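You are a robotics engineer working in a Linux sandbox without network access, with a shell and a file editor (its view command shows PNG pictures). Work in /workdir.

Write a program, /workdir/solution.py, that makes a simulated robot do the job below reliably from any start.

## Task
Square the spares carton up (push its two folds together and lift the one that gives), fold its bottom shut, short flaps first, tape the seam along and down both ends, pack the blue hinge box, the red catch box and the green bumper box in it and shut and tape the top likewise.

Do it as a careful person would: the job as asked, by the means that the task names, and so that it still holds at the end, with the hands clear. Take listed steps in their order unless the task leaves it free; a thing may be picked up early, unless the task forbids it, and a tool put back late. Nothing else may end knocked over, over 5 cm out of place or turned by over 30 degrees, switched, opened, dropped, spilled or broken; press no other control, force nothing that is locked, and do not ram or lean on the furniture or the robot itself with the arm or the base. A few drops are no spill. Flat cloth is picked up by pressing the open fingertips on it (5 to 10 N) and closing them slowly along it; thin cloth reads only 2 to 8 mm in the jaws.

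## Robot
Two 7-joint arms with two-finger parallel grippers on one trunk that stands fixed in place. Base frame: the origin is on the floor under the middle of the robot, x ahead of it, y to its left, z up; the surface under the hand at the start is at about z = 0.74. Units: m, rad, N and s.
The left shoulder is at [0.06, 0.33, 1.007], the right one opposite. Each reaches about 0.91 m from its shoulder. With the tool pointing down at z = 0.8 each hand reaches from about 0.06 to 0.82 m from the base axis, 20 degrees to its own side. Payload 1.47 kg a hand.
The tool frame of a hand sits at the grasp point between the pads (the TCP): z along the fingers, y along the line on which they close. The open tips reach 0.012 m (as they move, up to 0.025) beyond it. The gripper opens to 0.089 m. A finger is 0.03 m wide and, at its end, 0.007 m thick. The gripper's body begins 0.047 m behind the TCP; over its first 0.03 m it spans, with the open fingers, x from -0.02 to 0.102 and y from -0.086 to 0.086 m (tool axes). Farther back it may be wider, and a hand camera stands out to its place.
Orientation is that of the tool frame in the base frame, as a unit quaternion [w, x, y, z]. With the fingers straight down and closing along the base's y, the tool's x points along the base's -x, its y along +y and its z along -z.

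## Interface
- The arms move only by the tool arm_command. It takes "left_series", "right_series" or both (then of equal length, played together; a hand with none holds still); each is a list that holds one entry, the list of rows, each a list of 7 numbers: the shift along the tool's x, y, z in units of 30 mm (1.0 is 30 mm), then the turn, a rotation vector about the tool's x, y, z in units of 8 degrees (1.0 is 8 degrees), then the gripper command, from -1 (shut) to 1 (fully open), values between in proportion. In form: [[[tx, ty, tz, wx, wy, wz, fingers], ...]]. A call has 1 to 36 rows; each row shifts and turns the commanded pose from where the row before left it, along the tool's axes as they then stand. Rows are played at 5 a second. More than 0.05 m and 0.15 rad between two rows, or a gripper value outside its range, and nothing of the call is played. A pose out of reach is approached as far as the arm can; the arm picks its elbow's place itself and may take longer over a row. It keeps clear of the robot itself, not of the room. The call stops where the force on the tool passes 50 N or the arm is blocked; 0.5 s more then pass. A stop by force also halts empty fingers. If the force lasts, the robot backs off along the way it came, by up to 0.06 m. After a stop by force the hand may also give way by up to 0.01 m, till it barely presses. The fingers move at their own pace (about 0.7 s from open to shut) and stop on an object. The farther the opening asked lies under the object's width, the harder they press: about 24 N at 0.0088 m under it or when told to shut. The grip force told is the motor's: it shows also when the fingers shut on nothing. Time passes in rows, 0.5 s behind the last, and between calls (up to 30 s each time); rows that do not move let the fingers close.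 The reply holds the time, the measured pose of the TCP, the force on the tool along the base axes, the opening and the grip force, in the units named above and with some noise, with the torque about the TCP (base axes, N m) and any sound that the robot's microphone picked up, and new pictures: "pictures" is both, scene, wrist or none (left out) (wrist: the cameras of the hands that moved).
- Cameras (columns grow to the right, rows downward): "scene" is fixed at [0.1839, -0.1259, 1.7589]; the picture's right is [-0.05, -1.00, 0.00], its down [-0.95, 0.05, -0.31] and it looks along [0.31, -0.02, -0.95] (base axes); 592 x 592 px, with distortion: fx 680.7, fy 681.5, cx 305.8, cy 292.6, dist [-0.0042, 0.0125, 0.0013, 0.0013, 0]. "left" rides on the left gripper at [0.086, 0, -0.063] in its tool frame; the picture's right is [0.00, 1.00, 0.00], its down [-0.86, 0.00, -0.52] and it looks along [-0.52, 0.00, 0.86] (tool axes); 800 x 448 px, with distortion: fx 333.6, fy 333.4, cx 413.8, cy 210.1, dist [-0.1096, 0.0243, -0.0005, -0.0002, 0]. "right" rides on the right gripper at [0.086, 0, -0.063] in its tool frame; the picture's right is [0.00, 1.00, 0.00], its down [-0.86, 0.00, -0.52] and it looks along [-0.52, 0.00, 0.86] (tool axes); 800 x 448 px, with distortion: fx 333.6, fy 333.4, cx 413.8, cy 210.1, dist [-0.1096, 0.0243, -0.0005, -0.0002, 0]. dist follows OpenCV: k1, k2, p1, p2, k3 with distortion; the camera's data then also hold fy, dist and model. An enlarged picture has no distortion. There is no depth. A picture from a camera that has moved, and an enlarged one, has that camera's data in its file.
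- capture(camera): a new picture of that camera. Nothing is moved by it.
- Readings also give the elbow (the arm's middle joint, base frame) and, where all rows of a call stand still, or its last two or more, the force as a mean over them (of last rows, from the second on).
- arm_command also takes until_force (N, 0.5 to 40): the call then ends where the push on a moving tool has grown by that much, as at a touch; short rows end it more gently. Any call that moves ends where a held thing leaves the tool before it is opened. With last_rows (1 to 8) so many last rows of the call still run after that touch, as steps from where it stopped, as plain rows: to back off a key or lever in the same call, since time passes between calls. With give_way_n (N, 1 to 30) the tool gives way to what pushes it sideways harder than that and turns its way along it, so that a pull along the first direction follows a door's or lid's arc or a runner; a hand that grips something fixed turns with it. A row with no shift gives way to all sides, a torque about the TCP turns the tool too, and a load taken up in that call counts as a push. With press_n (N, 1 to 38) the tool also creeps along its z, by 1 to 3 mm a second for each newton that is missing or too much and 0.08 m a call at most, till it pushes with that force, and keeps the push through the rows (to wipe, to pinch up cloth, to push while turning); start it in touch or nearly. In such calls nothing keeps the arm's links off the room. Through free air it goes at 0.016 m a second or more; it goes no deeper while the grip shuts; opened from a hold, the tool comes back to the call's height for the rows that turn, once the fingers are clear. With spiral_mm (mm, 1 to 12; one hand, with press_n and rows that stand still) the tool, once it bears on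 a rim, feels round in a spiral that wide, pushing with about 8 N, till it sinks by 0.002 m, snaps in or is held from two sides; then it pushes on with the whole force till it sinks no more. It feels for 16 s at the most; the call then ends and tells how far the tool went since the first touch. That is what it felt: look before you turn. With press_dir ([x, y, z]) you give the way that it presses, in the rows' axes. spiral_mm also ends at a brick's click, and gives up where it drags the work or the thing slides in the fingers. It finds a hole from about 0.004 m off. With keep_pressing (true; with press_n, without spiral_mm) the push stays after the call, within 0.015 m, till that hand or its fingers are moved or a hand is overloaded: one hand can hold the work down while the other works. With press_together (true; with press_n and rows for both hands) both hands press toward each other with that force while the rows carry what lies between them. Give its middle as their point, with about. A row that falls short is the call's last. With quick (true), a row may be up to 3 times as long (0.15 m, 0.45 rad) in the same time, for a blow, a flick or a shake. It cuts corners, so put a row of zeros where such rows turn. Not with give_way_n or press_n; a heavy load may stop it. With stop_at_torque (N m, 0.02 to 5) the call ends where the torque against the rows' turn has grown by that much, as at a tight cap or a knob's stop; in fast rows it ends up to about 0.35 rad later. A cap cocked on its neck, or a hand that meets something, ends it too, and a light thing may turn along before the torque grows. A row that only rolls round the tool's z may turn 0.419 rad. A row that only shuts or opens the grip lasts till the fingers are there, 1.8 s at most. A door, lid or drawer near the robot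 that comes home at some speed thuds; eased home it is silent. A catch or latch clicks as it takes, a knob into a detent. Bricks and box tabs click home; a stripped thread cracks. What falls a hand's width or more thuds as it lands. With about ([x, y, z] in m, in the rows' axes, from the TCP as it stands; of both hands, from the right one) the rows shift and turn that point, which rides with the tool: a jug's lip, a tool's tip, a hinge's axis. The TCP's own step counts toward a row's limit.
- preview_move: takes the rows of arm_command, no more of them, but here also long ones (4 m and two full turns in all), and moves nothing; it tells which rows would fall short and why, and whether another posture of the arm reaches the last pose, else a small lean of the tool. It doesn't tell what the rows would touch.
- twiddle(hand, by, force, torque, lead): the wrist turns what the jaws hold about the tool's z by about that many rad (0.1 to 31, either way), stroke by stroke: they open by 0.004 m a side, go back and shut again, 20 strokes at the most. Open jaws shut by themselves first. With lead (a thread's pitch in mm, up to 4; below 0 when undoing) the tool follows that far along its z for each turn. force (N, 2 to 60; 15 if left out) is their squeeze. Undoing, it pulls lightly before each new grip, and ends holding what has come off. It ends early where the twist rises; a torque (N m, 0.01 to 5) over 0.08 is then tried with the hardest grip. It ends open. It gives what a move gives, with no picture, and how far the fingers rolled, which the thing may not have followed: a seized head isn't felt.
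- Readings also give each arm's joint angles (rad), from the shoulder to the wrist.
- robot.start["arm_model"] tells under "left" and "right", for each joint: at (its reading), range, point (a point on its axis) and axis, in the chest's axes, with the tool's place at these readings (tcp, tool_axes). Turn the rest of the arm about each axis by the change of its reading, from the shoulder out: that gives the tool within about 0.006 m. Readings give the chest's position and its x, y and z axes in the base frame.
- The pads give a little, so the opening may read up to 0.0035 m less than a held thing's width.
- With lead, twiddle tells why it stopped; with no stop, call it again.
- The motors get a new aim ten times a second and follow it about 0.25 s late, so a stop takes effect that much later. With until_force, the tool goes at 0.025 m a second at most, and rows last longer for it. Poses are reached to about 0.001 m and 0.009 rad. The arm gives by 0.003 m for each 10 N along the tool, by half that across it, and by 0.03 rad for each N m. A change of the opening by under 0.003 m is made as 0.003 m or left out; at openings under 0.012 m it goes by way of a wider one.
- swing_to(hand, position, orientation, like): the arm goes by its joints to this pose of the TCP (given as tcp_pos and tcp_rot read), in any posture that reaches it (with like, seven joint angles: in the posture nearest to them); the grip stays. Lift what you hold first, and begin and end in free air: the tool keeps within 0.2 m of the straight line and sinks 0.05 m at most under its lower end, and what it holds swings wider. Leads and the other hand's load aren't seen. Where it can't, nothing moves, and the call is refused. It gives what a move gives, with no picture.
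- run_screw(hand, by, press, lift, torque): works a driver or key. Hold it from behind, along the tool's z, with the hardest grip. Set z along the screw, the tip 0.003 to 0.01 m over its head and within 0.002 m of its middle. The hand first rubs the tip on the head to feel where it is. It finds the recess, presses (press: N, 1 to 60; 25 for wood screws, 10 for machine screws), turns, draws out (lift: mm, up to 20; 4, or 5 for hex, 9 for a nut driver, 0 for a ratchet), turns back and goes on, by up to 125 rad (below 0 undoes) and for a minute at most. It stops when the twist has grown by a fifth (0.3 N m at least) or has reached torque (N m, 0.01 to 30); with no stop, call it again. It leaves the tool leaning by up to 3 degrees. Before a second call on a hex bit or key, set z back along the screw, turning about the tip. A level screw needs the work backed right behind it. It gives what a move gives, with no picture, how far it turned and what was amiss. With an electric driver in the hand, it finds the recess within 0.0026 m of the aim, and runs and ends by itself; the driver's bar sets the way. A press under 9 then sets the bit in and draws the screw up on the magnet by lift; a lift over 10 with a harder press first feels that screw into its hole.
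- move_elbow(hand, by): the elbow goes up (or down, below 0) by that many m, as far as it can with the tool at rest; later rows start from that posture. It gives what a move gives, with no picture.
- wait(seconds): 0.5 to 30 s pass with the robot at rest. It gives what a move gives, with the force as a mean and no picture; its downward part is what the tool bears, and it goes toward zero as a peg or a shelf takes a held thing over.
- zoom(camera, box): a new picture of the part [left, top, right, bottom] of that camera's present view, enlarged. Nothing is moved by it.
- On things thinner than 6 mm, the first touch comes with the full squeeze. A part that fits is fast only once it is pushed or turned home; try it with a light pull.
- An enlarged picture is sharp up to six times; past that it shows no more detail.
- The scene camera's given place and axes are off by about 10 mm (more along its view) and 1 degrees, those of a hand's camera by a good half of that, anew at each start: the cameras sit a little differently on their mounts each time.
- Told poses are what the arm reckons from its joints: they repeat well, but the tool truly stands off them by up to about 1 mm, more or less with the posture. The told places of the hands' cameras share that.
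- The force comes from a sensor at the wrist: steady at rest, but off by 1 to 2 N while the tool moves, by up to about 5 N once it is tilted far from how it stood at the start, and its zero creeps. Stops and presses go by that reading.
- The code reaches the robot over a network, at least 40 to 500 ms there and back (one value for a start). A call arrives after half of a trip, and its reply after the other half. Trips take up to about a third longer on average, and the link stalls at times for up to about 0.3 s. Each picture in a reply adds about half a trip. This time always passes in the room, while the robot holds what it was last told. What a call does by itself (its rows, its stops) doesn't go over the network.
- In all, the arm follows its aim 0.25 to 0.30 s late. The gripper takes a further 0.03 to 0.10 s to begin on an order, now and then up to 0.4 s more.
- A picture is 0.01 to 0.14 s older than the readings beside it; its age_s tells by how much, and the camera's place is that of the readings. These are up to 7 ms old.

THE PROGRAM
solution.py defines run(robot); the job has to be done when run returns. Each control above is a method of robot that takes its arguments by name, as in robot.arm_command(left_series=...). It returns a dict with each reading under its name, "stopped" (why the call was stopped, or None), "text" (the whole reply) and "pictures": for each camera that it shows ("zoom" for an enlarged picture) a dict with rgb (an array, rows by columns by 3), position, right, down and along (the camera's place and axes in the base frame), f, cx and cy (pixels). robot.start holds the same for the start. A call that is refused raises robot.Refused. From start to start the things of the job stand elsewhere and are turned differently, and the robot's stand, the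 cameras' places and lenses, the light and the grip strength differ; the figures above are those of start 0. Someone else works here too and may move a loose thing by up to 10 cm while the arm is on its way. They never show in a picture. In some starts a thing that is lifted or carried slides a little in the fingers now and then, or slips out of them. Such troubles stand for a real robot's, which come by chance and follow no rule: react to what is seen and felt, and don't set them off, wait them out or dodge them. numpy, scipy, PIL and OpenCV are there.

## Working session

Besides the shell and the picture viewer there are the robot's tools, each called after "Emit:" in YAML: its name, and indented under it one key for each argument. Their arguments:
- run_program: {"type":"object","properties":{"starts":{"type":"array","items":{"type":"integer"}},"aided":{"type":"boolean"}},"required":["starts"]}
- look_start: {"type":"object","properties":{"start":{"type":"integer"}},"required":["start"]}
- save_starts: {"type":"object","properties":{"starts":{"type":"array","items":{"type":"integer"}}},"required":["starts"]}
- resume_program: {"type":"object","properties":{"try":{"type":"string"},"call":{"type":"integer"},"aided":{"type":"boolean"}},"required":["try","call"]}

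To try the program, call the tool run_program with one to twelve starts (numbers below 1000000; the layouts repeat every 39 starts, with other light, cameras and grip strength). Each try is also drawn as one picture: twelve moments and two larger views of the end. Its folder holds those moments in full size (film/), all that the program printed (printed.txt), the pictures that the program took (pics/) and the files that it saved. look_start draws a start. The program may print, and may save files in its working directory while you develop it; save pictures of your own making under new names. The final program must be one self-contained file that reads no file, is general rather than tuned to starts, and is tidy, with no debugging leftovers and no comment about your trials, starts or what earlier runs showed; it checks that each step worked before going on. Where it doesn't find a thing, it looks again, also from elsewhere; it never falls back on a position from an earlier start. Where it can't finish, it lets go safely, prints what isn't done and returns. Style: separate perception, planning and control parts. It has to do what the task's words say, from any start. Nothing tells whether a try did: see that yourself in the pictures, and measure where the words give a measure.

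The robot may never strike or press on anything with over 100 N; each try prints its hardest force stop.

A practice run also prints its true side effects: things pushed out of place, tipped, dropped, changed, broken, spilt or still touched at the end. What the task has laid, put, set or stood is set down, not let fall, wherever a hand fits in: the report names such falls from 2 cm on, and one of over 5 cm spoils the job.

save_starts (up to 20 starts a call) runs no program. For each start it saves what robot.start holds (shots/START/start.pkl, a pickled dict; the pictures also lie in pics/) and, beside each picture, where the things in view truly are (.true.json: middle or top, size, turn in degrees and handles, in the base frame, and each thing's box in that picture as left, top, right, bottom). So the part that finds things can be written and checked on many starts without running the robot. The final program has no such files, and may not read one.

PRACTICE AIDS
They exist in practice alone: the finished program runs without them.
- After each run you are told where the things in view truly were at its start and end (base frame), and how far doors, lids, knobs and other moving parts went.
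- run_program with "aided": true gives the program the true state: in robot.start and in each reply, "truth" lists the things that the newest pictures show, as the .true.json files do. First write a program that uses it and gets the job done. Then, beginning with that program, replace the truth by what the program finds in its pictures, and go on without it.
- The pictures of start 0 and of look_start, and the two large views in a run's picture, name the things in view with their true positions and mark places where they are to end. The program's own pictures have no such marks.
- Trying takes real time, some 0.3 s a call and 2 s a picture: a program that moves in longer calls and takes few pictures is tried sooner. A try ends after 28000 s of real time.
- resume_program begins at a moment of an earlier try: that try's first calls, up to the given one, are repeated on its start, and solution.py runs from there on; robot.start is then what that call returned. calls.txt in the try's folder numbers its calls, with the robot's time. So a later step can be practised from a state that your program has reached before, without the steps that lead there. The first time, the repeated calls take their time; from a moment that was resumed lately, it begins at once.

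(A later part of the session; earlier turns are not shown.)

```bash
cd /workdir; cat prog/p3_control.py prog/dev.py
```

```text
# ======================================================================================
# Control
# ======================================================================================

ROW_SECONDS, ROW_SHIFT, ROW_TURN, MOST_ROWS = 0.2, 0.03, rad(8), 36


class Arms:
    """Moves the two hands along paths given in the base frame, and keeps the latest readings."""

    def __init__(self, robot):
        self.robot = robot
        self.readings = {}
        self.sounds = []
        self._note(robot.start)
        self.models = {hand: ArmModel(robot.start, hand) for hand in HANDS}
        self.aim = {hand: self.pose(hand).opened(min(self.gap(hand), OPEN)) for hand in HANDS}

    # ---- readings

    def _note(self, reply):
        self.readings.update(reply)
        self.sounds += [sound.strip() for sound in (reply.get("heard") or "").split(",") if sound]
        return reply

    def pose(self, hand):
        w, x, y, z = self.readings[hand + "_tcp_rot"]
        return Pose(np.array(self.readings[hand + "_tcp_pos"]), Rotation.from_quat([x, y, z, w]).as_matrix())

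    def force(self, hand):
        return np.array(self.readings[hand + "_ft_force"])

    def gap(self, hand):
        return self.readings[hand + "_finger_gap"]

    def joints(self, hand):
        return np.array(self.readings[hand + "_joint angles"])

    def heard(self, sound):
        """How often this sound has been heard so far."""
        return self.sounds.count(sound)

    def picture(self, hand):
        return self._note(self.robot.capture(camera=hand))["pictures"][hand]

    def wait(self, seconds):
        self._note(self.robot.wait(seconds=seconds))

    # ---- motion

    def settle(self, *hands):
        """Takes the measured poses as the commanded ones: for hands that rest in free air."""
        for hand in hands:
            self.aim[hand] = self.pose(hand).opened(self.aim[hand].gap)

    def _rows(self, hand, poses):
        rows = []
        for pose in poses:
            last = self.aim[hand]
            self.aim[hand] = pose = pose.opened(last.gap if pose.gap is None else pose.gap)
            shift = last.R.T @ (pose.p - last.p) / ROW_SHIFT
            turn = rotation_vector(last.R.T @ pose.R) / ROW_TURN
            rows.append([*shift.tolist(), *turn.tolist(), float(np.clip(2 * pose.gap / OPEN - 1, -1, 1))])
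        return rows

    def _play(self, paths, **options):
        """Plays one pose a row. Returns None, or why it ended early: "touch", "reach" or "blocked"."""
        row, count = 0, len(next(iter(paths.values())))
        while row < count:
            series = {hand + "_series": [self._rows(hand, path[row:row + MOST_ROWS])] for hand, path in paths.items()}
            reply = self._note(self.robot.arm_command(pictures="none", **series, **options))
            stopped = reply["stopped"]
            if not stopped and "out of reach" not in reply["text"]:
                row += MOST_ROWS
                continue
            self.settle(*(HANDS if stopped else paths))  # a stop ends what either hand was told
            if not stopped:
                return "reach"
            if "left the tool" not in stopped:
                return "touch" if "as much as was asked" in stopped else "blocked"
            # This is also told when fingers merely cease to press on something; loads are checked by the gap.
            row += max(int(re.search(r"row (\d+)", stopped).group(1)) - 1, 0)
        return None

    def attempt(self, paths, speed=0.15, spin=0.6, hold=1, **options):
        """Goes through each hand's waypoints, the hands in step. Returns None, or why it ended early."""
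        paths = {hand: path if isinstance(path, list) else [path] for hand, path in paths.items()}
        rows = {hand: [] for hand in paths}
        here = {hand: self.aim[hand] for hand in paths}
        for i in range(max(map(len, paths.values()))):
            there = {hand: path[min(i, len(path) - 1)] for hand, path in paths.items()}
            turns = {hand: rotation_vector(here[hand].R.T @ there[hand].R) for hand in paths}
            seconds = max(max(norm(there[hand].p - here[hand].p) / speed, norm(turns[hand]) / spin) for hand in paths)
            steps = max(1, math.ceil(seconds / ROW_SECONDS))
            for hand in paths:
                a, b = here[hand], there[hand]
                rows[hand] += [Pose(a.p + (b.p - a.p) * s, a.R @ rotation(turns[hand] * s), b.gap)
                               for s in np.arange(1, steps + 1) / steps]
            here = there
        return self._play({hand: path + path[-1:] * hold for hand, path in rows.items()}, **options)

    def move(self, paths, **options):
        """As `attempt`, for paths that have to be followed to their end."""
        why = self.attempt(paths, **options)
        if why:
            raise Failure(f"the {' and '.join(paths)} hand stopped short ({why})")

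    def touch(self, hand, goal, force=3.0, speed=0.025):
        """Goes toward `goal` until the hand meets something. Tells whether it did."""
        why = self.attempt({hand: goal}, speed=speed, hold=0, until_force=force)
        if why == "reach":
            raise Failure(f"the {hand} hand cannot reach far enough")
        return why is not None

    def push(self, wanted, most, give=0.0006, free=None):
        """Shifts the hands in short steps until each pushes as wanted: {hand: [(direction, force), ...]}.

        `give` is about how far a hand yields for each newton, and `free` what it felt before it touched.
        Tells whether they got there within the distance `most`.
        """
        free = free or {hand: self.force(hand) for hand in wanted}
        start = dict(self.aim)
        for _ in range(30):
            steps = {hand: np.zeros(3) for hand in wanted}
            for hand, pushes in wanted.items():
                for way, force in pushes:
                    missing = force + (self.force(hand) - free[hand]) @ way
                    if abs(missing) > 0.8 + 0.06 * force:
                        steps[hand] += way * np.clip(missing * give, -0.006, 0.006)
            if not any(step.any() for step in steps.values()):
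                return True
            if any(norm(self.aim[hand].p - start[hand].p) > most for hand in wanted):
                break
            self.move({hand: self.aim[hand].moved(step) for hand, step in steps.items()}, speed=0.03)
        return False

    def set_gap(self, hand, gap):
        self._play({hand: [self.aim[hand].opened(gap)] * 3})

    def rise(self, hands, height):
        """Lifts those of the hands that are lower straight up to `height`."""
        low = {hand: self.aim[hand].at_height(height) for hand in hands if self.aim[hand].p[2] < height - 0.005}
        if low:
            self.move(low, speed=0.2, hold=0)

    def travel(self, goals):
        """Goes straight through free air, each wrist turning the way round that its joints allow."""
        paths = {hand: self.models[hand].transit(self.joints(hand), self.aim[hand], goal)
                 for hand, goal in goals.items()}
        why = "reach"
        if all(paths.values()):
            count = max(map(len, paths.values()))
            why = self._play({hand: path + path[-1:] * (count + 2 - len(path)) for hand, path in paths.items()})
        if why == "blocked":
            raise Failure("a hand met something on its way")
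        for hand, goal in goals.items():
            if why:
                self.swing(hand, goal)
            self.settle(hand)

    def go_over(self, goals, height):
        """Rises to `height`, and travels at no less to above the goals."""
        self.rise(goals, height)
        self.travel({hand: goal.at_height(max(goal.p[2], height)) for hand, goal in goals.items()})

    def swing(self, hand, goal):
        """Goes to `goal` by the joints, into the arm's usual posture."""
        x, y, z, w = Rotation.from_matrix(goal.R).as_quat().tolist()
        like, _ = self.models[hand].posture(goal)
        try:
            self._note(self.robot.swing_to(hand=hand, position=goal.p.tolist(), orientation=[w, x, y, z],
                                           like=like.tolist()))
        except self.robot.Refused as refusal:
            raise Failure(f"the {hand} arm finds no way: {refusal}") from None
        self.settle(hand)
        self.move({hand: goal})
        self.settle(hand)


# ================= DEV HARNESS (not part of the final program) =================
import base64, pickle, time, traceback, os, functools
from scipy.optimize import least_squares
LOGF = open('log.txt', 'w')
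def log(*a): print(*a, file=LOGF, flush=True)
def f3(v, n=3): return '(' + ','.join(('%.' + str(n) + 'f') % x for x in v) + ')'
def show(t):
    if isinstance(t, Carton): return f"{t.stance} {f3(t.xy,4)} h{math.degrees(t.heading):.1f} a{math.degrees(t.corner):.1f} {f3(np.degrees(t.flaps),0)}"
    if isinstance(t, Box): return f"{t.colour} {f3(t.xy,4)} h{math.degrees(t.heading):.1f}"
    if isinstance(t, Gun): return f"gun {f3(t.xy,4)} h{math.degrees(t.heading):.1f}"
    if isinstance(t, Pose): return f"pose {f3(t.p,4)} z{f3(t.R[:,2])}"
    return str(t)
class Spy:
    def __init__(s, r, n, model):
        s._r = r; s.n = n; s.start = dict(r.start); s.Refused = r.Refused; s.job = None; s.truth = None
        if model: s.start.update(model)
    def __getattr__(s, name):
        def call(**k):
            try: r = getattr(s._r, name)(**k)
            except s.Refused as e: s.n += 1; log(f'[{s.n}] {name} REFUSED {e}'); raise
            s.n += 1; s.truth = r.get('truth')
            if name in ('capture', 'zoom'): return r
            B = np.c_[s.job.carton.along, s.job.carton.across, Z] if s.job and s.job.carton else np.eye(3)
            o = f"[{s.n}] {r['clock']:.0f}s " + (name if name != 'arm_command' else 'x%d' % len([v for kk, v in k.items() if 'series' in kk][0][0]))
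            for h in HANDS:
                F = B.T @ r[h + '_ft_force']
                if h + '_series' in k or norm(F) > 4 or k.get('hand') == h:
                    o += f" |{h[0]} F{f3(F,1)}"
                    if s.job and h + '_series' in k:
                        e = B.T @ (np.array(r[h + '_tcp_pos']) - s.job.arms.aim[h].p) * 1000
                        if norm(e) > 1.5: o += f" e{f3(e,0)}"
                        w, x, y, z = r[h + '_tcp_rot']; e = np.degrees(B.T @ rotation_vector(Rotation.from_quat([x, y, z, w]).as_matrix() @ s.job.arms.aim[h].R.T))
                        if norm(e) > .8: o += f" r{f3(e,1)}"
                    if r[h + '_gripper_force'] > 3 and r[h + '_finger_gap'] > .003: o += ' g%.1f' % (r[h + '_finger_gap'] * 1000)
            odd = [l for l in r['text'].split('\n') if not l.startswith(('left_', 'right_', 'chest', 'clock', 'left joints', 'right joints'))]
            if odd: o += ' !! ' + ' '.join(odd).replace('approached as far as the arm can', '').replace('the force on the tool changed by as much as was asked', 'touch').split('; the commanded')[0][:160]
            log(o); return r
        return call

class TView:
    pass
def things(views):
    return {t['name']: t for v in views for t in (v.truth or [])}
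def true_carton(views, guess):
    T = {k.replace('spares carton', '').strip(): t for k, t in things(views).items() if 'carton' in k}
    if guess is None or guess.stance == LYING and not guess.flaps.any():
        t = T['inside']; h = rad(t['yaw'])
        a = rad(T['left wall']['now']) if 'left wall' in T else (rad(180 - T['back wall']['now']) if 'back wall' in T else guess.corner)
        return Carton(LYING, np.array(t['top'][:2]) + .045 * level(h + pi / 2)[:2], h if guess is None else guess.heading + wrap(h - guess.heading), a)
    F = [t for k, t in T.items() if k.endswith('flap')]; P = np.array([t['pivot'] for t in F])
    def hinges(c): return np.array([w.middle + e * w.axes[:, 2] * w.half[2] for e in (1, -1) for w in c.walls()])
    def res(v):
        H = hinges(guess.with_parameters(np.r_[v, guess.flaps])); d = P[:, None] - H[None]
        return np.r_[d[np.arange(len(P)), np.linalg.norm(d, axis=2).argmin(1)].ravel(), 1e-3 * (v[3] - guess.corner)]
    v0 = guess.parameters()[:4].copy(); v0[:2] += (P.mean(0) - guess.middle)[:2] * (len(P) == 8)
    r = least_squares(res, v0); c = guess.with_parameters(np.r_[r.x, guess.flaps]); fl = guess.flaps.copy()
    for t, i in zip(F, np.linalg.norm(P[:, None] - hinges(c)[None], axis=2).argmin(1)): fl[i] = rad(t['now'])
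    if abs(r.fun).max() > .004: log('   truth misfit', len(P), abs(r.fun).max())
    return replace(c, flaps=fl)
def true_box(views, colour):
    t = [t for k, t in things(views).items() if k.startswith(colour) and 'box' in k]
    if t and t[0]['tilt'] > 3: log('   box tilted', t[0])
    return Box(colour, np.array(t[0]['centre'][:2]), rad(t[0]['yaw']), BOX_SIZES[colour]) if t else None
def true_gun(views):
    t = next((t for k, t in things(views).items() if 'tape gun' in k), None)
    return Gun(np.array(t['centre'][:2]), rad(t['yaw'])) if t else None
def true_hold(view):
    t = next((t for k, t in things([view]).items() if 'tape gun' in k), None); p, R = view.tool.p, view.tool.R
    if not t: return None
    c = R.T @ (np.array(t['centre']) - p); h = R.T @ (np.array(t['handles'][0]) - p)
    v = GUN_HOLD.R.T @ Y; u = c - h; u = unit(u - v * (u @ v)); G = np.c_[u, v, np.cross(u, v)]
    return Pose(-G.T @ c, G.T)
def keep(spy, tag, views, **more):
    os.makedirs('looks', exist_ok=True)
    pickle.dump(dict(tag=tag, more={k: (type(v).__name__, v.__dict__) if hasattr(v, '__dict__') else v for k, v in more.items()},
                     views=[dict(v.raw, rgb=cv2.imencode('.png', v.raw['rgb'])[1], hand=v.hand, tool=(v.tool.p, v.tool.R), truth=v.truth) for v in views]),
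                open(f'looks/{spy.n:04d}_{tag}_{len(os.listdir("looks"))}.pkl', 'wb'))
class TruthEyes:
    def __init__(s, arms): s.arms = arms
    def take(s, *hands):
        out = []
        for h in hands:
            v = TView(); v.raw = s.arms.picture(h); v.hand = h; v.truth = s.arms.robot.truth; v.tool = s.arms.pose(h); out.append(v)
        return out
    def _r(s, tag, views, result, **more):
        keep(s.arms.robot, tag, views, result=result, **more); log('  >>', tag, show(result)); return result
    def flat_carton(s, views): return s._r('flat', views, true_carton(views, None))
    def calibrate(s, views, c): return s._r('calibrate', views, true_carton(views, None))
    def carton(s, views, guess): return s._r('carton', views, true_carton(views, guess), guess=guess)
    def box(s, views, colour, near=None): return s._r('box', views[-2:], true_box(views, colour), colour=colour)
    def gun(s, views): return s._r('gun', views[-2:], true_gun(views) or s.arms.robot.job.gun)
    def gun_hold(s, view): return s._r('hold', [view], true_hold(view) or Pose(np.array([-.0594, -.0183, .0025]), leaning(X, rad(50.2), X)))
if DEV['truth']: Eyes = TruthEyes

def pack_state(job):
    def enc(o):
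        if isinstance(o, (Carton, Box, Gun, Pose, Grasp)): return ('@', type(o).__name__, o.__dict__)
        if isinstance(o, dict): return {k: enc(v) for k, v in o.items()}
        return o
    return dict(job={k: enc(v) for k, v in job.__dict__.items() if k not in ('arms', 'eyes')}, aim=enc(job.arms.aim),
                eyes={k: v for k, v in job.eyes.__dict__.items() if k != 'arms'}, n=job.arms.robot.n,
                model={k: job.arms.robot.start[k] for k in ('arm_model', 'chest position', 'chest axes')})
def dec(o):
    if isinstance(o, tuple) and len(o) == 3 and isinstance(o[0], str) and o[0] == '@': return globals()[o[1]](**o[2])
    if isinstance(o, dict): return {k: dec(v) for k, v in o.items()}
    return o
def traced(name, f):
    @functools.wraps(f)
    def g(self, *a, **k):
        log(f'-- {name}', *[show(x) for x in a if not isinstance(x, (dict, list))], f'@{self.arms.robot.n}')
        pickle.dump(pack_state(self), open(f'states/{self.arms.robot.n:04d}.pkl', 'wb'))
        return f(self, *a, **k)
    return g
os.makedirs('states', exist_ok=True)
for _n, _f in list(vars(Job).items()):
    if callable(_f) and not _n.startswith('_') and _n not in ('steps', 'look', 'others', 'holds', 'set_down', 'see_box', 'see_carton'): setattr(Job, _n, traced(_n, _f))
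def snap(job, half=.22, at=None):
    r = job.arms.robot; cam = dict(position=np.array([.184, -.126, 1.759]), right=np.array([-.05, -1, 0]), down=np.array([-.95, .05, -.31]), along=np.array([.31, -.02, -.95]))
    if 'scene' in r.start.get('pictures', {}): cam = {k: np.array(r.start['pictures']['scene'][k]) for k in cam}
    d = (job.carton.middle if at is None else at) - cam['position']; z = d @ cam['along']; k = half * 680 / z
    u = np.clip(300 + 680 * (d @ cam['right']) / z, k, 592 - k); v = np.clip(296 + 680 * (d @ cam['down']) / z, k, 592 - k)
    r.zoom(camera='scene', box=[int(u - k), int(v - k), int(u + k), int(v + k)])
    log('   snap', ' '.join(f"{''.join(w[:2] if i == 0 else w[0] for i, w in enumerate(t['name'].split()[2:]))}={t['now']:.0f}" for t in r.truth or [] if 'now' in t),
        *[f"{t['name'][:3]}{f3(np.c_[job.carton.along, job.carton.across, Z].T @ (np.array(t['centre']) - on_table(job.carton.xy)))}y{(t['yaw'] - math.degrees(job.carton.heading)) % 180:.0f}t{t['tilt']:.0f}" for t in r.truth or [] if t['name'].endswith(' box') and norm(np.array(t['centre'][:2]) - job.carton.xy) < .15])
def run(robot):
    st = pickle.loads(base64.b64decode(DEV['state'])) if DEV['state'] else None
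    spy = Spy(robot, st['n'] if st else 0, st and st['model']); job = Job(spy); spy.job = job; t0 = time.process_time()
    if st: job.__dict__.update(dec(st['job'])); job.arms.aim = dec(st['aim']); job.eyes.__dict__.update(st['eyes'])
    try:
        if 'experiment' in globals(): experiment(job)
        else:
            for i, (name, step) in list(enumerate(job.steps()))[DEV['first']:DEV['last']]:
                log(f'==== step {i} {name} @{spy.n}'); step()
        log('FINISHED')
    except Exception as e:
        log('FAILED', ''.join(traceback.format_exception(e)[-4:]) if not isinstance(e, Failure) else repr(e) + ' in ' + '>'.join(f.name for f in traceback.extract_tb(e.__traceback__) if f.name != 'g'))
        print('FAILED', repr(e))
        try: snap(job, .3)
        except Exception: pass
    pickle.dump(pack_state(job), open(f'states/{spy.n:04d}.pkl', 'wb')); log('end @%d cpu %.0f' % (spy.n, time.process_time() - t0))
```

```bash
cd /workdir; cat prog/p4_job.py; cat tools/mk.py tools/P.py tools/lg.sh tools/lq.sh tools/lk.py tools/m.py
```

```text
# ======================================================================================
# The job
# ======================================================================================

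class Job:
    def __init__(self, robot):
        self.arms = Arms(robot)
        self.eyes = Eyes(self.arms)
        self.carton = self.gun = None
        self.boxes = {}

    def steps(self):
        return [("finding the things", self.survey),
                ("squaring the carton", self.square_carton),
                ("standing it bottom up", self.stand_bottom_up),
                ("folding the bottom's short flaps", self.fold_short_flaps),
                ("folding the bottom's long flaps", self.fold_long_flaps),
                ("taping the bottom", self.tape),
                ("turning the carton over", self.turn_over),
                ("packing the boxes", self.pack),
                ("folding the top's short flaps", self.fold_short_flaps),
                ("folding the top's long flaps", self.fold_long_flaps),
                ("taping the top", self.tape)]

    # ---- looking

    @property
    def safe_height(self):
        """A height at which the hands pass over the carton."""
        if not self.carton or self.carton.corner < rad(15):
            return 0.88
        return {LYING: 0.97, BOTTOM_UP: 1.05, UPRIGHT: 0.99}[self.carton.stance]

    def look(self, poses, height=None):
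        self.arms.go_over(poses, self.safe_height if height is None else height)
        return self.eyes.take(*poses)

    def survey(self):
        for hand, pose in overviews(0.62).items():
            self.arms.swing(hand, pose)
        views = self.eyes.take(*HANDS)
        views += self.look(looks_at(on_table([0.50, -0.13])))
        views += self.look(looks_at(on_table([0.54, -0.13]), rad(35), 0.23, 0.26))
        self.carton = self.eyes.flat_carton(views)
        self.boxes = {colour: self.eyes.box(views, colour) for colour in BOX_SIZES}
        self.gun = self.eyes.gun(views)

    def see_carton(self, hands=HANDS, **expected):
        guess = replace(self.carton, **expected)
        self.carton = guess
        poses = looks_at(guess.middle)
        self.carton = self.eyes.carton(self.look({hand: poses[hand] for hand in hands}), guess)

    # ---- the boxes

    def others(self, colour):
        return [box for box in self.boxes.values() if box.colour != colour]

    def see_box(self, colour, hand, pose):
        """Looks at a box from `pose`, and tells whether it lies about where it was thought to."""
        last = self.boxes[colour]
        box = self.eyes.box(self.look({hand: pose.opened(OPEN)}, 0.0), colour)
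        self.boxes[colour] = replace(box, heading=last.heading + wrap(box.heading - last.heading, pi))
        return norm(box.xy - last.xy) < 0.02 and abs(self.boxes[colour].heading - last.heading) < rad(20)

    def holds(self, hand, width):
        return abs(self.arms.gap(hand) - width) < 0.006

    def pick_box(self, colour, grasp):
        """Takes the box and lifts it. Tells whether that worked."""
        arms, hand = self.arms, grasp.hand
        hover = grasp.pose(self.boxes[colour]).moved(Z * HOVER).opened(OPEN)
        arms.go_over({hand: hover}, self.safe_height)
        arms.move({hand: hover})
        if not self.see_box(colour, hand, hover):
            return False
        box = self.boxes[colour]
        pose = grasp.pose(box)
        arms.move({hand: pose.moved(Z * 0.035)})
        if not arms.touch(hand, pose, force=5.0):
            arms.set_gap(hand, SHUT)
            if self.holds(hand, grasp.width(box)):
                arms.move({hand: arms.aim[hand].moved(Z * 0.05)}, speed=0.1)
                if self.holds(hand, grasp.width(box)):
                    return True
        arms.set_gap(hand, pose.gap)
        arms.move({hand: hover})
        return False

    def set_down(self, hand, pose, gap):
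        """Lowers what the hand holds from just above `pose` until it stands, and opens the jaws to `gap`."""
        self.arms.touch(hand, pose.moved(-Z * 0.008).opened(None), force=2.5, speed=0.015)
        self.arms.set_gap(hand, gap)

    def park_box(self, colour):
        """Moves a box to a free place beside the work, or toward it. Tells whether there was a way to try."""
        arms, box, others = self.arms, self.boxes[colour], self.others(colour)
        grasp = moving_grasp(box, others, arms.models)
        place = grasp and parking(box, grasp, others, self.carton, arms.models)
        if not place:
            return False
        if self.pick_box(colour, grasp):
            hand, pose = grasp.hand, grasp.pose(place)
            arms.go_over({hand: pose.opened(None)}, pose.p[2] + 0.06 if self.carton.corner < rad(15) else self.safe_height)
            arms.move({hand: pose.moved(Z * 0.008).opened(None)})
            self.set_down(hand, pose, pose.gap)
            arms.move({hand: pose.moved(Z * HOVER)})
            self.boxes[colour] = place
            self.see_box(colour, hand, arms.aim[hand])
        return True

    def pull_box(self, colour):
        arms = self.arms
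        hand = min(HANDS, key=lambda hand: norm(arms.models[hand].shoulder[:2] - self.boxes[colour].xy))
        hover = pull_path(self.boxes[colour], hand, arms.models)[0].moved(Z * 0.08).backed(0.05)
        arms.go_over({hand: hover}, self.safe_height)
        arms.move({hand: hover})
        self.see_box(colour, hand, hover)
        start, end = pull_path(self.boxes[colour], hand, arms.models)
        arms.move({hand: [start.moved(Z * 0.03), start.moved(Z * 0.003)]})
        arms.push({hand: [(-Z, 6.0)]}, most=0.02)
        arms.move({hand: end.at_height(arms.aim[hand].p[2])}, speed=0.06)
        arms.move({hand: end.moved(Z * 0.08).backed(0.05)})
        self.see_box(colour, hand, arms.aim[hand])

    def make_room(self, far_ones=False):
        """Parks the boxes that are in the way; if asked, also those that the left hand could not pack from there."""
        for _ in range(10):
            due = [box.colour for box in sorted(self.boxes.values(), key=lambda box: box.xy[0])
                   if in_the_way(box, self.carton)
                   or far_ones and not packing_grasp(box, self.others(box.colour), self.arms.models)]
            if not due:
                return
            if not any(self.park_box(colour) for colour in due):
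                self.pull_box(due[0])
        raise Failure("the boxes cannot be got out of the way")

    # ---- squaring

    def square_carton(self):
        for _ in range(8):
            carton, goal = self.carton, FOR_SQUARING
            if carton.corner > rad(76):
                return
            if carton.corner > rad(15):
                self.bend_past_square()
            elif norm(carton.middle - goal.middle) > 0.025 or abs(wrap(carton.heading - goal.heading)) > rad(8):
                self.make_room()
                self.slide_flat_carton(goal)
            else:
                self.make_room(far_ones=True)
                self.lift_fold()
        raise Failure("the carton does not come square")

    def slide_flat_carton(self, goal):
        arms, paths = self.arms, drag_path(self.carton, goal)
        starts = {hand: path[0] for hand, path in paths.items()}
        arms.go_over(starts, 0.88)
        arms.move(shifted(starts, Z * 0.008))
        arms.push({hand: [(-Z, 9.0)] for hand in HANDS}, most=0.03)
        arms.move({hand: [pose.at_height(arms.aim[hand].p[2]) for pose in path] for hand, path in paths.items()},
                  speed=0.08)
        self.see_carton(xy=goal.xy, heading=goal.heading)

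    def lift_fold(self):
        arms, carton = self.arms, self.carton
        leans = {"left": rad(8), "right": rad(17)}
        starts = {hand: at_fold(carton, hand, leans[hand], 0.012) for hand in HANDS}
        arms.go_over(starts, 0.86)
        arms.move(shifted(starts, Z * 0.004))
        free = {hand: arms.force(hand) for hand in HANDS}
        arms.push({hand: [(-Z, 3.0)] for hand in HANDS}, most=0.015)
        resting = dict(arms.aim)
        arms.push({hand: [(-SIDE[hand] * carton.along, 32.0), (-Z, 3.0)] for hand in HANDS}, most=0.06, free=free)
        squeeze = sum((resting[hand].p - arms.aim[hand].p) @ carton.along * SIDE[hand] - 0.012 for hand in HANDS) / 2
        touching = {hand: arms.aim[hand].moved(SIDE[hand] * carton.along * squeeze) for hand in HANDS}
        for corners in ((4,), (7,), (10,), (15,), (25,), (40,), (50, 60, 68)):
            arms.move(lift_path(carton, touching, squeeze, np.radians(corners)), speed=0.04)
        arms.move(lift_path(carton, touching, 0.0, np.radians([55, 40, 30])), speed=0.08)
        arms.move({hand: arms.aim[hand].moved(SIDE[hand] * carton.along * 0.02) for hand in HANDS})
        self.see_carton(corner=rad(38))

    def bend_past_square(self):
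        arms, carton = self.arms, self.carton

        def poses(corner):
            return {"left": backstop(carton, corner), "right": straddle(carton, corner, -0.005)}

        apart = {hand: pose.moved(SIDE[hand] * carton.along * 0.008) for hand, pose in poses(carton.corner).items()}
        arms.go_over(apart, self.safe_height)
        arms.move(apart, speed=0.1)
        if not arms.push({hand: [(-SIDE[hand] * carton.along, 3.0)] for hand in HANDS}, most=0.025):
            raise Failure("the hands do not find the folds")
        seated = {hand: arms.aim[hand].p - pose.p for hand, pose in poses(carton.corner).items()}
        carton = replace(carton, xy=carton.xy + (seated["left"] + seated["right"])[:2] / 2)
        for corners in np.split(np.linspace(carton.corner + rad(5), rad(95), 9), 3):
            arms.move(together([poses(corner) for corner in corners]), speed=0.05)
        arms.move({"right": straddle(carton, rad(95), 0.004)}, speed=0.03)
        back = arms.aim["left"]
        arms.move({"left": [back.moved(-carton.along * 0.04 + Z * 0.02), back.moved(-carton.along * 0.11 + Z * 0.07)]})
        for corners in ((100, 108), (116, 124), (130, 135)):
            arms.move({"right": [straddle(carton, rad(a), 0.003) for a in corners]}, speed=0.04)
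        arms.wait(3)
        arms.move({"right": [straddle(carton, rad(a), 0.0) for a in (125, 115, 105, 95)]
                   + [straddle(carton, rad(a), -0.006).moved(carton.along * 0.005) for a in (85, 72)]}, speed=0.06)
        self.see_carton(corner=rad(80))

    # ---- turning

    def carry(self, goal, *rolls):
        """Clamps the carton by its ends and sets it down as `goal`, the hands rolling from one angle to the other."""
        arms, carton, rolls = self.arms, self.carton, np.radians(rolls)
        apart = clamp(carton.middle, carton.heading, rolls[0], 0.03)
        arms.go_over(apart, self.safe_height)
        arms.move(apart)
        arms.move(clamp(carton.middle, carton.heading, rolls[0], 0.004), speed=0.06)
        if not arms.push({hand: [(-SIDE[hand] * carton.along, 11.0)] for hand in HANDS}, most=0.025):
            raise Failure("the hands do not find the carton's ends")
        spread = (arms.aim["right"].p - clamp(carton.middle, carton.heading, rolls[0])["right"].p) @ carton.along
        arms.move(carry_path(carton, goal, rolls, spread), speed=0.1)
        arms.attempt(clamp(goal.middle - Z * 0.008, goal.heading, rolls[1], spread), speed=0.015, hold=0, until_force=2.5)
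        arms.move({hand: arms.aim[hand].moved(SIDE[hand] * goal.along * 0.035) for hand in HANDS}, speed=0.05)
        self.carton = goal

    def stand_bottom_up(self):
        self.carry(FOR_TAPING, -68, 22)
        self.see_carton()

    def turn_over(self):
        shut, spread = np.full(4, pi / 2), np.zeros(4)
        self.carry(FOR_TURNING, 20, -70)
        self.see_carton(flaps=np.r_[spread, shut])
        self.carry(replace(FOR_TURNING, stance=UPRIGHT), 45, -45)
        self.see_carton(flaps=np.r_[spread, shut])
        self.carry(replace(FOR_TAPING, stance=UPRIGHT), 15, 15)
        self.see_carton(flaps=np.r_[spread, shut])

    # ---- folding

    def fold_short_flaps(self):
        arms, carton = self.arms, self.carton
        most = rad(149)
        arms.go_over(on_short_flaps(carton, rad(-25)), self.safe_height)
        arms.move(on_short_flaps(carton, rad(-25)))
        arms.move(together([on_short_flaps(carton, a) for a in np.linspace(rad(-15), most, 14)]), speed=0.05)
        arms.wait(15)
        arms.move(together([on_short_flaps(carton, a) for a in np.linspace(most, rad(65), 6)]), speed=0.08)
        self.see_carton(flaps=np.r_[carton.flaps[0], rad(85), carton.flaps[2], rad(85), carton.flaps[4:]])

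    def fold_long_flaps(self):
        arms, carton = self.arms, self.carton
        first = min(carton.flaps[0], carton.flaps[2], 0.0) - rad(22)
        behind = {hand: pose.backed(0.06) for hand, pose in on_long_flaps(carton, first).items()}
        arms.go_over(behind, self.safe_height)
        arms.move(together([behind, on_long_flaps(carton, first)]))
        free = {hand: arms.force(hand) for hand in HANDS}

        def arc(start, end, radius=0.05):
            angles = np.linspace(start, end, 2 + int(abs(end - start) / rad(12)))
            return together([on_long_flaps(carton, angle, radius) for angle in angles])

        if arms.attempt(arc(first, rad(60)), speed=0.025, hold=0, until_force=13.0):
            raise Failure("the long flaps jam")
        arms.move(arc(rad(60), rad(93)), speed=0.04)
        arms.push({"right": [(-Z, 12.0)]}, most=0.02, free=free)
        arms.move({"left": arc(rad(90), rad(35))["left"] + arc(rad(25), rad(90), 0.026)["left"]}, speed=0.06)
        arms.push({"left": [(-Z, 16.0)]}, most=0.03, free=free)
        arms.move({"right": arc(rad(90), rad(40))["right"]}, speed=0.08)
        arms.push({"left": [(-Z, 20.0), (carton.across, 0.0)]}, most=0.02, free=free)
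        self.see_carton(("right",), flaps=np.r_[np.radians([90, 90, 55, 90]), carton.flaps[4:]])

    # ---- taping

    def pick_gun(self):
        arms = self.arms
        hover = gun_grasp(self.gun).moved(Z * 0.12).backed(0.03).opened(OPEN)
        arms.go_over({"right": hover}, self.safe_height)
        arms.move({"right": hover})
        self.gun = self.eyes.gun(self.eyes.take("right"))
        pose = gun_grasp(self.gun).opened(0.05)
        arms.move({"right": pose.moved(Z * 0.05)})
        arms.touch("right", pose, force=5.0)
        arms.set_gap("right", SHUT)
        arms.move({"right": arms.aim["right"].moved(Z * 0.10)}, speed=0.08)

    def put_gun_back(self, hold):
        arms = self.arms
        pose = gun_grasp(self.gun, hold)
        arms.travel({"right": pose.moved(Z * 0.10)})
        arms.move({"right": pose.moved(Z * 0.012)}, speed=0.08)
        self.set_down("right", pose, 0.05)
        arms.move({"right": arms.aim["right"].moved(Z * 0.10)})

    def tape(self):
        arms = self.arms
        self.pick_gun()
        carry = carrying_pose(self.carton)
        arms.travel({"right": carry})
        hold = self.eyes.gun_hold(self.eyes.take("right")[0])
        self.lay_tape(hold)
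        arms.travel({"right": carry})
        self.put_gun_back(self.eyes.gun_hold(self.eyes.take("right")[0]))
        arms.move({"left": arms.aim["left"].moved(Z * 0.04)}, speed=0.05)
        self.see_carton(flaps=np.r_[np.full(4, pi / 2), self.carton.flaps[4:]])

    def lay_tape(self, hold):
        arms, carton = self.arms, self.carton
        end = LENGTH / 2 + CARD + ROLLER_RADIUS

        def at(along, up, tilt):
            return taping_pose(carton, hold, along, up, rad(tilt))

        def go(*poses, speed=0.05):
            arms.move({"right": list(poses)}, speed=speed, spin=0.4)

        def press(way, force):
            before = arms.aim["right"].p
            if not arms.push({"right": [(way, force)]}, most=0.03, give=0.0009):
                raise Failure("the roller does not find the carton")
            return (arms.aim["right"].p - before) @ way

        go(at(-end - 0.015, 0.07, 20), speed=0.15)
        go(at(-end - 0.015, 0.0, 8), at(-end - 0.012, -0.04, 2), at(-end - 0.005, -0.062, 0), speed=0.1)
        wall = -end - 0.005 + press(carton.along, 5.0)
        go(at(wall, -0.005, 6), speed=0.03)
        go(at(-end - 0.006, 0.0, 8), at(-end - 0.006, 0.065, 20), at(-0.092, 0.065, 20), speed=0.08)
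        free = arms.force("right")
        go(at(-0.092, 0.014, 20), speed=0.04)
        arms.push({"right": [(-Z, 10.0)]}, most=0.03, give=0.0008, free={"right": free})
        top = 0.014 + arms.aim["right"].p[2] - at(-0.092, 0.014, 20).p[2]
        for along, tilt in ((-0.05, 27), (0.0, 38), (0.05, 50), (0.094, 58)):
            go(at(along, top, tilt), speed=0.04)
        go(at(0.105, 0.018, 58), at(end + 0.01, 0.012, 58), at(end + 0.012, -0.008, 58))
        wall = end + 0.012 - press(-carton.along, 6.0)
        go(at(wall, -0.058, 58), speed=0.03)
        go(at(end + 0.01, -0.05, 58), at(end + 0.02, -0.04, 30))
        press(-carton.along, 4.0)
        go(at(end + 0.045, -0.02, 30), at(end + 0.045, 0.05, 20), speed=0.08)

    # ---- packing

    def splay_long_flaps(self):
        arms, carton = self.arms, self.carton
        poses_at = partial(inside_long_flaps, carton)
        arms.go_over(poses_at(rad(20)), self.safe_height)
        arms.move(poses_at(rad(20)), speed=0.08)
        arms.move(sweep(poses_at, rad(20), rad(-30)), speed=0.05)
        arms.move(sweep(poses_at, rad(-30), rad(-92)), speed=0.05)
        arms.wait(5)
        arms.move(sweep(poses_at, rad(-92), rad(-20)), speed=0.08)
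        self.see_carton(flaps=np.r_[np.radians([-40, 0, -40, 0]), self.carton.flaps[4:]])

    def pack_box(self, colour):
        arms, box = self.arms, self.boxes[colour]
        grasp = packing_grasp(box, self.others(colour), arms.models)
        self.pick_box(colour, grasp)
        pose = packing_pose(self.carton, grasp, box)
        above = pose.moved(Z * 0.19 + self.carton.along * 0.03 * np.sign(PACKING[colour][1]))
        arms.go_over({"left": above}, self.safe_height)
        arms.move({"left": above})
        for dz in (0.12, 0.08, 0.04, 0.02, 0.008):
            arms.move({"left": pose.moved((above.p - pose.p) * dz / 0.19)}, speed=0.06)
        self.set_down("left", pose, box.size[1] + 0.006)
        arms.move({"left": [arms.aim["left"].backed(0.03), above]}, speed=0.06)
        del self.boxes[colour]
        self.see_carton()

    def spread_boxes(self):
        arms, pose = self.arms, spreading_pose(self.carton)
        arms.go_over({"left": pose}, self.safe_height)
        arms.move({"left": pose.moved(Z * 0.035)}, speed=0.1)
        arms.touch("left", pose)
        snap(self)
        arms.move({"left": [pose.opened(gap) for gap in (0.03, 0.045, 0.058, 0.068)]})
        arms.set_gap("left", 0.055)
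        self.see_carton()

    def pack(self):
        self.splay_long_flaps()
        self.pack_box("blue")
        self.pack_box("red")
        self.spread_boxes()
        self.pack_box("green")

    def let_go(self):
        pass


def run(robot):
    job = Job(robot)
    steps = job.steps()
    for i, (name, step) in enumerate(steps):
        try:
            step()
        except (Failure, robot.Refused) as failure:
            job.let_go()
            print(f"Stopped while {name}: {failure}. Not done: {', '.join(name for name, _ in steps[i:])}.")
            return
#!/usr/bin/env python3
"""mk.py final | mk.py [-t] [-s TRY:CALL] [-f first] [-l last] [-x exp.py]"""
import sys,argparse,base64,glob,os,py_compile
os.chdir('/workdir')
src=''.join(open(f).read() for f in sorted(glob.glob('prog/p[0-9]*.py')))
if sys.argv[1:]!=['final']:
    a=argparse.ArgumentParser(); a.add_argument('-t',action='store_true'); a.add_argument('-s'); a.add_argument('-f',type=int,default=0); a.add_argument('-l',type=int,default=99); a.add_argument('-x'); a=a.parse_args()
    st=None
    if a.s:
        t,n=a.s.split(':'); st=base64.b64encode(open(glob.glob(f'runs/{t}*/states/{int(n):04d}.pkl')[0],'rb').read()).decode()
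    src+=f"\nDEV={dict(truth=a.t,state=st,first=a.f,last=a.l)!r}\n"+open('prog/dev.py').read()+(open(a.x).read() if a.x else '')
open('solution.py','w').write(src); py_compile.compile('solution.py',doraise=True); print('built',len(src.split('\n')))
import glob,pickle,numpy as np,json
exec(''.join(open(f).read() for f in sorted(glob.glob('/workdir/prog/p[0-9]*.py'))))
def start(n): return pickle.load(open(f'/workdir/shots/{n}/start.pkl','rb'))
def models(n):
    s=start(n); return {h:ArmModel(s,h) for h in HANDS}
def margin(m,pose,near=None):
    "largest outward shift that is still reached, joint leeway, joints"
    best=-99
    for lw in (0.08,0.06,0.04,0.03,0.02,0.01,0,-0.01,-0.02,-0.04):
        w=pose.p-pose.R[:,2]*0.25
        j,e=m.posture(pose.moved(unit(w-m.shoulder)*lw),*([] if near is None else [near]))
        if e<1e-3: best=lw; break
    j,e=m.posture(pose,*([] if near is None else [near]))
    return best,round(min((j-m.low).min(),(m.high-j).min()),2),np.round(j,2)
#!/bin/bash
# lg.sh [run prefix] [grep pattern]: log of the newest run
d=$(ls -dt /workdir/runs/${1}*/ | head -1); echo $d; grep -E "${2:-.}" $d/log.txt | sed -E 's/([(,])-0\.0([,)])/\10\2/g; s/([(,])0\.0([,)])/\10\2/g' | cut -c1-${W:-220}
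#!/bin/bash
# lq.sh [run]: log without the lines where nothing is felt
d=$(ls -dt /workdir/runs/${1}*/ | head -1); echo $d
python3 - $d/log.txt ${2:-3} <<'PY'
import sys,re
for l in open(sys.argv[1]):
    l=l.rstrip()
    if l.startswith('[') and '!!' not in l and 'REFUSED' not in l:
        F=[abs(float(x)) for m in re.findall(r'F\(([^)]*)\)',l) for x in m.split(',')]
        if max(F+[0])<float(sys.argv[2]): continue
    print(re.sub(r'([(,])-?0\.0([,)])',r'\g<1>0\2',l)[:230])
PY
#!/usr/bin/env python3
"lk.py cols w pkl... : montage of the views in look pickles"
import sys,pickle,cv2,numpy as np
cols,w=int(sys.argv[1]),int(sys.argv[2]); ims=[]
for f in sys.argv[3:]:
    for v in pickle.load(open(f,'rb'))['views']:
        im=cv2.imdecode(v['rgb'],1)[:,:,::-1].copy(); im=cv2.resize(im,(w,w*im.shape[0]//im.shape[1]),interpolation=cv2.INTER_AREA)
        cv2.putText(im,f.split('/')[-1][:-4]+' '+v['hand'],(4,14),0,.45,(0,255,255),1); ims.append(im)
while len(ims)%cols: ims.append(ims[0]*0)
cv2.imwrite('/workdir/out/m.png',np.vstack([np.hstack(ims[i:i+cols]) for i in range(0,len(ims),cols)]))
import sys,glob
from PIL import Image,ImageDraw
# montage: m.py cols width files...
cols=int(sys.argv[1]); w=int(sys.argv[2]); fs=sys.argv[3:]
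ims=[Image.open(f).convert('RGB') for f in fs]
ims=[i.resize((w,int(i.height*w/i.width)),Image.LANCZOS) for i in ims]
rows=[ims[i:i+cols] for i in range(0,len(ims),cols)]
H=sum(max(i.height for i in r) for r in rows)
W=Image.new('RGB',(w*cols,H)); y=0; d=ImageDraw.Draw(W); k=0
for r in rows:
    for j,i in enumerate(r):
        W.paste(i,(j*w,y)); d.text((j*w+3,y+2),fs[k].split('/')[-1][:-4],fill=(255,255,0),stroke_width=1,stroke_fill=(0,0,0)); k+=1
    y+=max(i.height for i in r)
W.save('/workdir/out/m.png')
```

```bash
cd /workdir; ls runs/0{39,40,42,43,44,45,46,48}*/looks/; ls shots/1 shots/1/pics; cat tools/rect.py
```

```text
runs/039_start1/looks/:
0012_box_1.pkl
0012_box_2.pkl
0012_box_3.pkl
0012_flat_0.pkl
0012_gun_4.pkl
0016_box_5.pkl
0028_box_6.pkl
0032_box_7.pkl
0040_box_8.pkl
0052_carton_9.pkl
0056_box_10.pkl
0068_box_11.pkl
0094_carton_12.pkl
0108_carton_13.pkl
0122_carton_14.pkl
0136_carton_15.pkl
0150_carton_16.pkl
0164_carton_17.pkl
0178_carton_18.pkl

runs/040_start1/looks/:
0121_carton_0.pkl
0134_carton_1.pkl
0143_carton_2.pkl

runs/042_start1/looks/:
0143_carton_0.pkl
0159_carton_1.pkl
0162_gun_2.pkl
0168_hold_3.pkl

runs/043_start1/looks/:
0160_carton_0.pkl
0163_gun_1.pkl
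0169_hold_2.pkl

runs/044_start1/looks/:
0161_carton_0.pkl
0164_gun_1.pkl
0170_hold_2.pkl
0202_hold_3.pkl
0212_carton_4.pkl
0224_carton_5.pkl
0237_carton_6.pkl
0251_carton_7.pkl

runs/045_start1/looks/:
0260_carton_0.pkl
0264_box_1.pkl
0282_carton_2.pkl
0286_box_3.pkl
0305_carton_4.pkl
0309_box_5.pkl
0328_carton_6.pkl
0337_carton_7.pkl
0353_carton_8.pkl
0356_gun_9.pkl

runs/046_start1/looks/:
0263_carton_0.pkl
0267_box_1.pkl
0285_carton_2.pkl
0289_box_3.pkl
0308_carton_4.pkl
0312_box_5.pkl
0331_carton_6.pkl
0340_carton_7.pkl
0356_carton_8.pkl
0359_gun_9.pkl

runs/048_start1/looks/:
0261_carton_0.pkl
0265_box_1.pkl
0283_carton_2.pkl
0287_box_3.pkl
0305_carton_4.pkl
0315_carton_5.pkl
0319_box_6.pkl
0338_carton_7.pkl
0348_carton_8.pkl
0370_carton_9.pkl
0373_gun_10.pkl
0379_hold_11.pkl
0410_hold_12.pkl
0420_carton_13.pkl
shots/1:
pics
start.pkl

shots/1/pics:
000_left.json
000_left.png
000_left.true.json
000_right.json
000_right.png
000_right.true.json
000_scene.json
000_scene.png
000_scene.true.json
import pickle,numpy as np,cv2,json,glob,sys
def proj(c,P):
    d=P-np.array(c['position']); z=d@np.array(c['along']); x=d@np.array(c['right'])/z; y=d@np.array(c['down'])/z
    k1,k2,p1,p2,k3=c.get('dist',[0]*5); r=x*x+y*y; s=1+k1*r+k2*r*r+k3*r**3
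    u=c['cx']+c['f']*(x*s+2*p1*x*y+p2*(r+2*x*x)); v=c['cy']+c.get('fy',c['f'])*(y*s+p1*(r+2*y*y)+2*p2*x*y)
    bad=(z<.02)|(r>2.5); u[bad]=-1; return u,v
S=250
if __name__=='__main__':
  ims=[]
  for i in range(39):
    st=pickle.load(open(f'shots/{i}/start.pkl','rb'))
    u,v=np.meshgrid(np.arange(375),np.arange(260)); P=np.dstack([1.16-v/S,.7-u/S,0*u+.74])
    o=np.zeros((260,375,3),'u1')
    for n in ('left','right','scene'):
        c=st['pictures'][n]; a,b=proj(c,P); w=cv2.remap(c['rgb'][...,::-1].copy(),a.astype('f4'),b.astype('f4'),1); m=w.sum(2)>0; o[m]=w[m]
    for x in (.3,.5,.7,.9): cv2.line(o,(0,int((1.16-x)*S)),(375,int((1.16-x)*S)),(255,255,0),1)
    for y in (-.6,-.3,0,.3,.6): cv2.line(o,(int((.7-y)*S),0),(int((.7-y)*S),260),(255,255,0),1)
    cv2.putText(o,str(i),(4,22),0,.8,(0,255,255),2); ims.append(o)
  ims.append(o*0)
  cv2.imwrite('out/m.png',np.vstack([np.hstack(ims[i*4:i*4+4]) for i in range(5)]))
  cv2.imwrite('out/m2.png',np.vstack([np.hstack(ims[i*4:i*4+4]) for i in range(5,10)]))
  print({k:(v if k!='rgb' else v.shape) for k,v in st['pictures']['left'].items()}); print([k for k in st])
```

```bash
cd /workdir; tools/lk.py 2 800 runs/039*/looks/0012_flat_0.pkl; cp out/m.png out/a.png; tools/lk.py 2 800 runs/039*/looks/{0094,0108}_*.pkl runs/040*/looks/{0121,0134}*.pkl
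```

```text
(no output)
```

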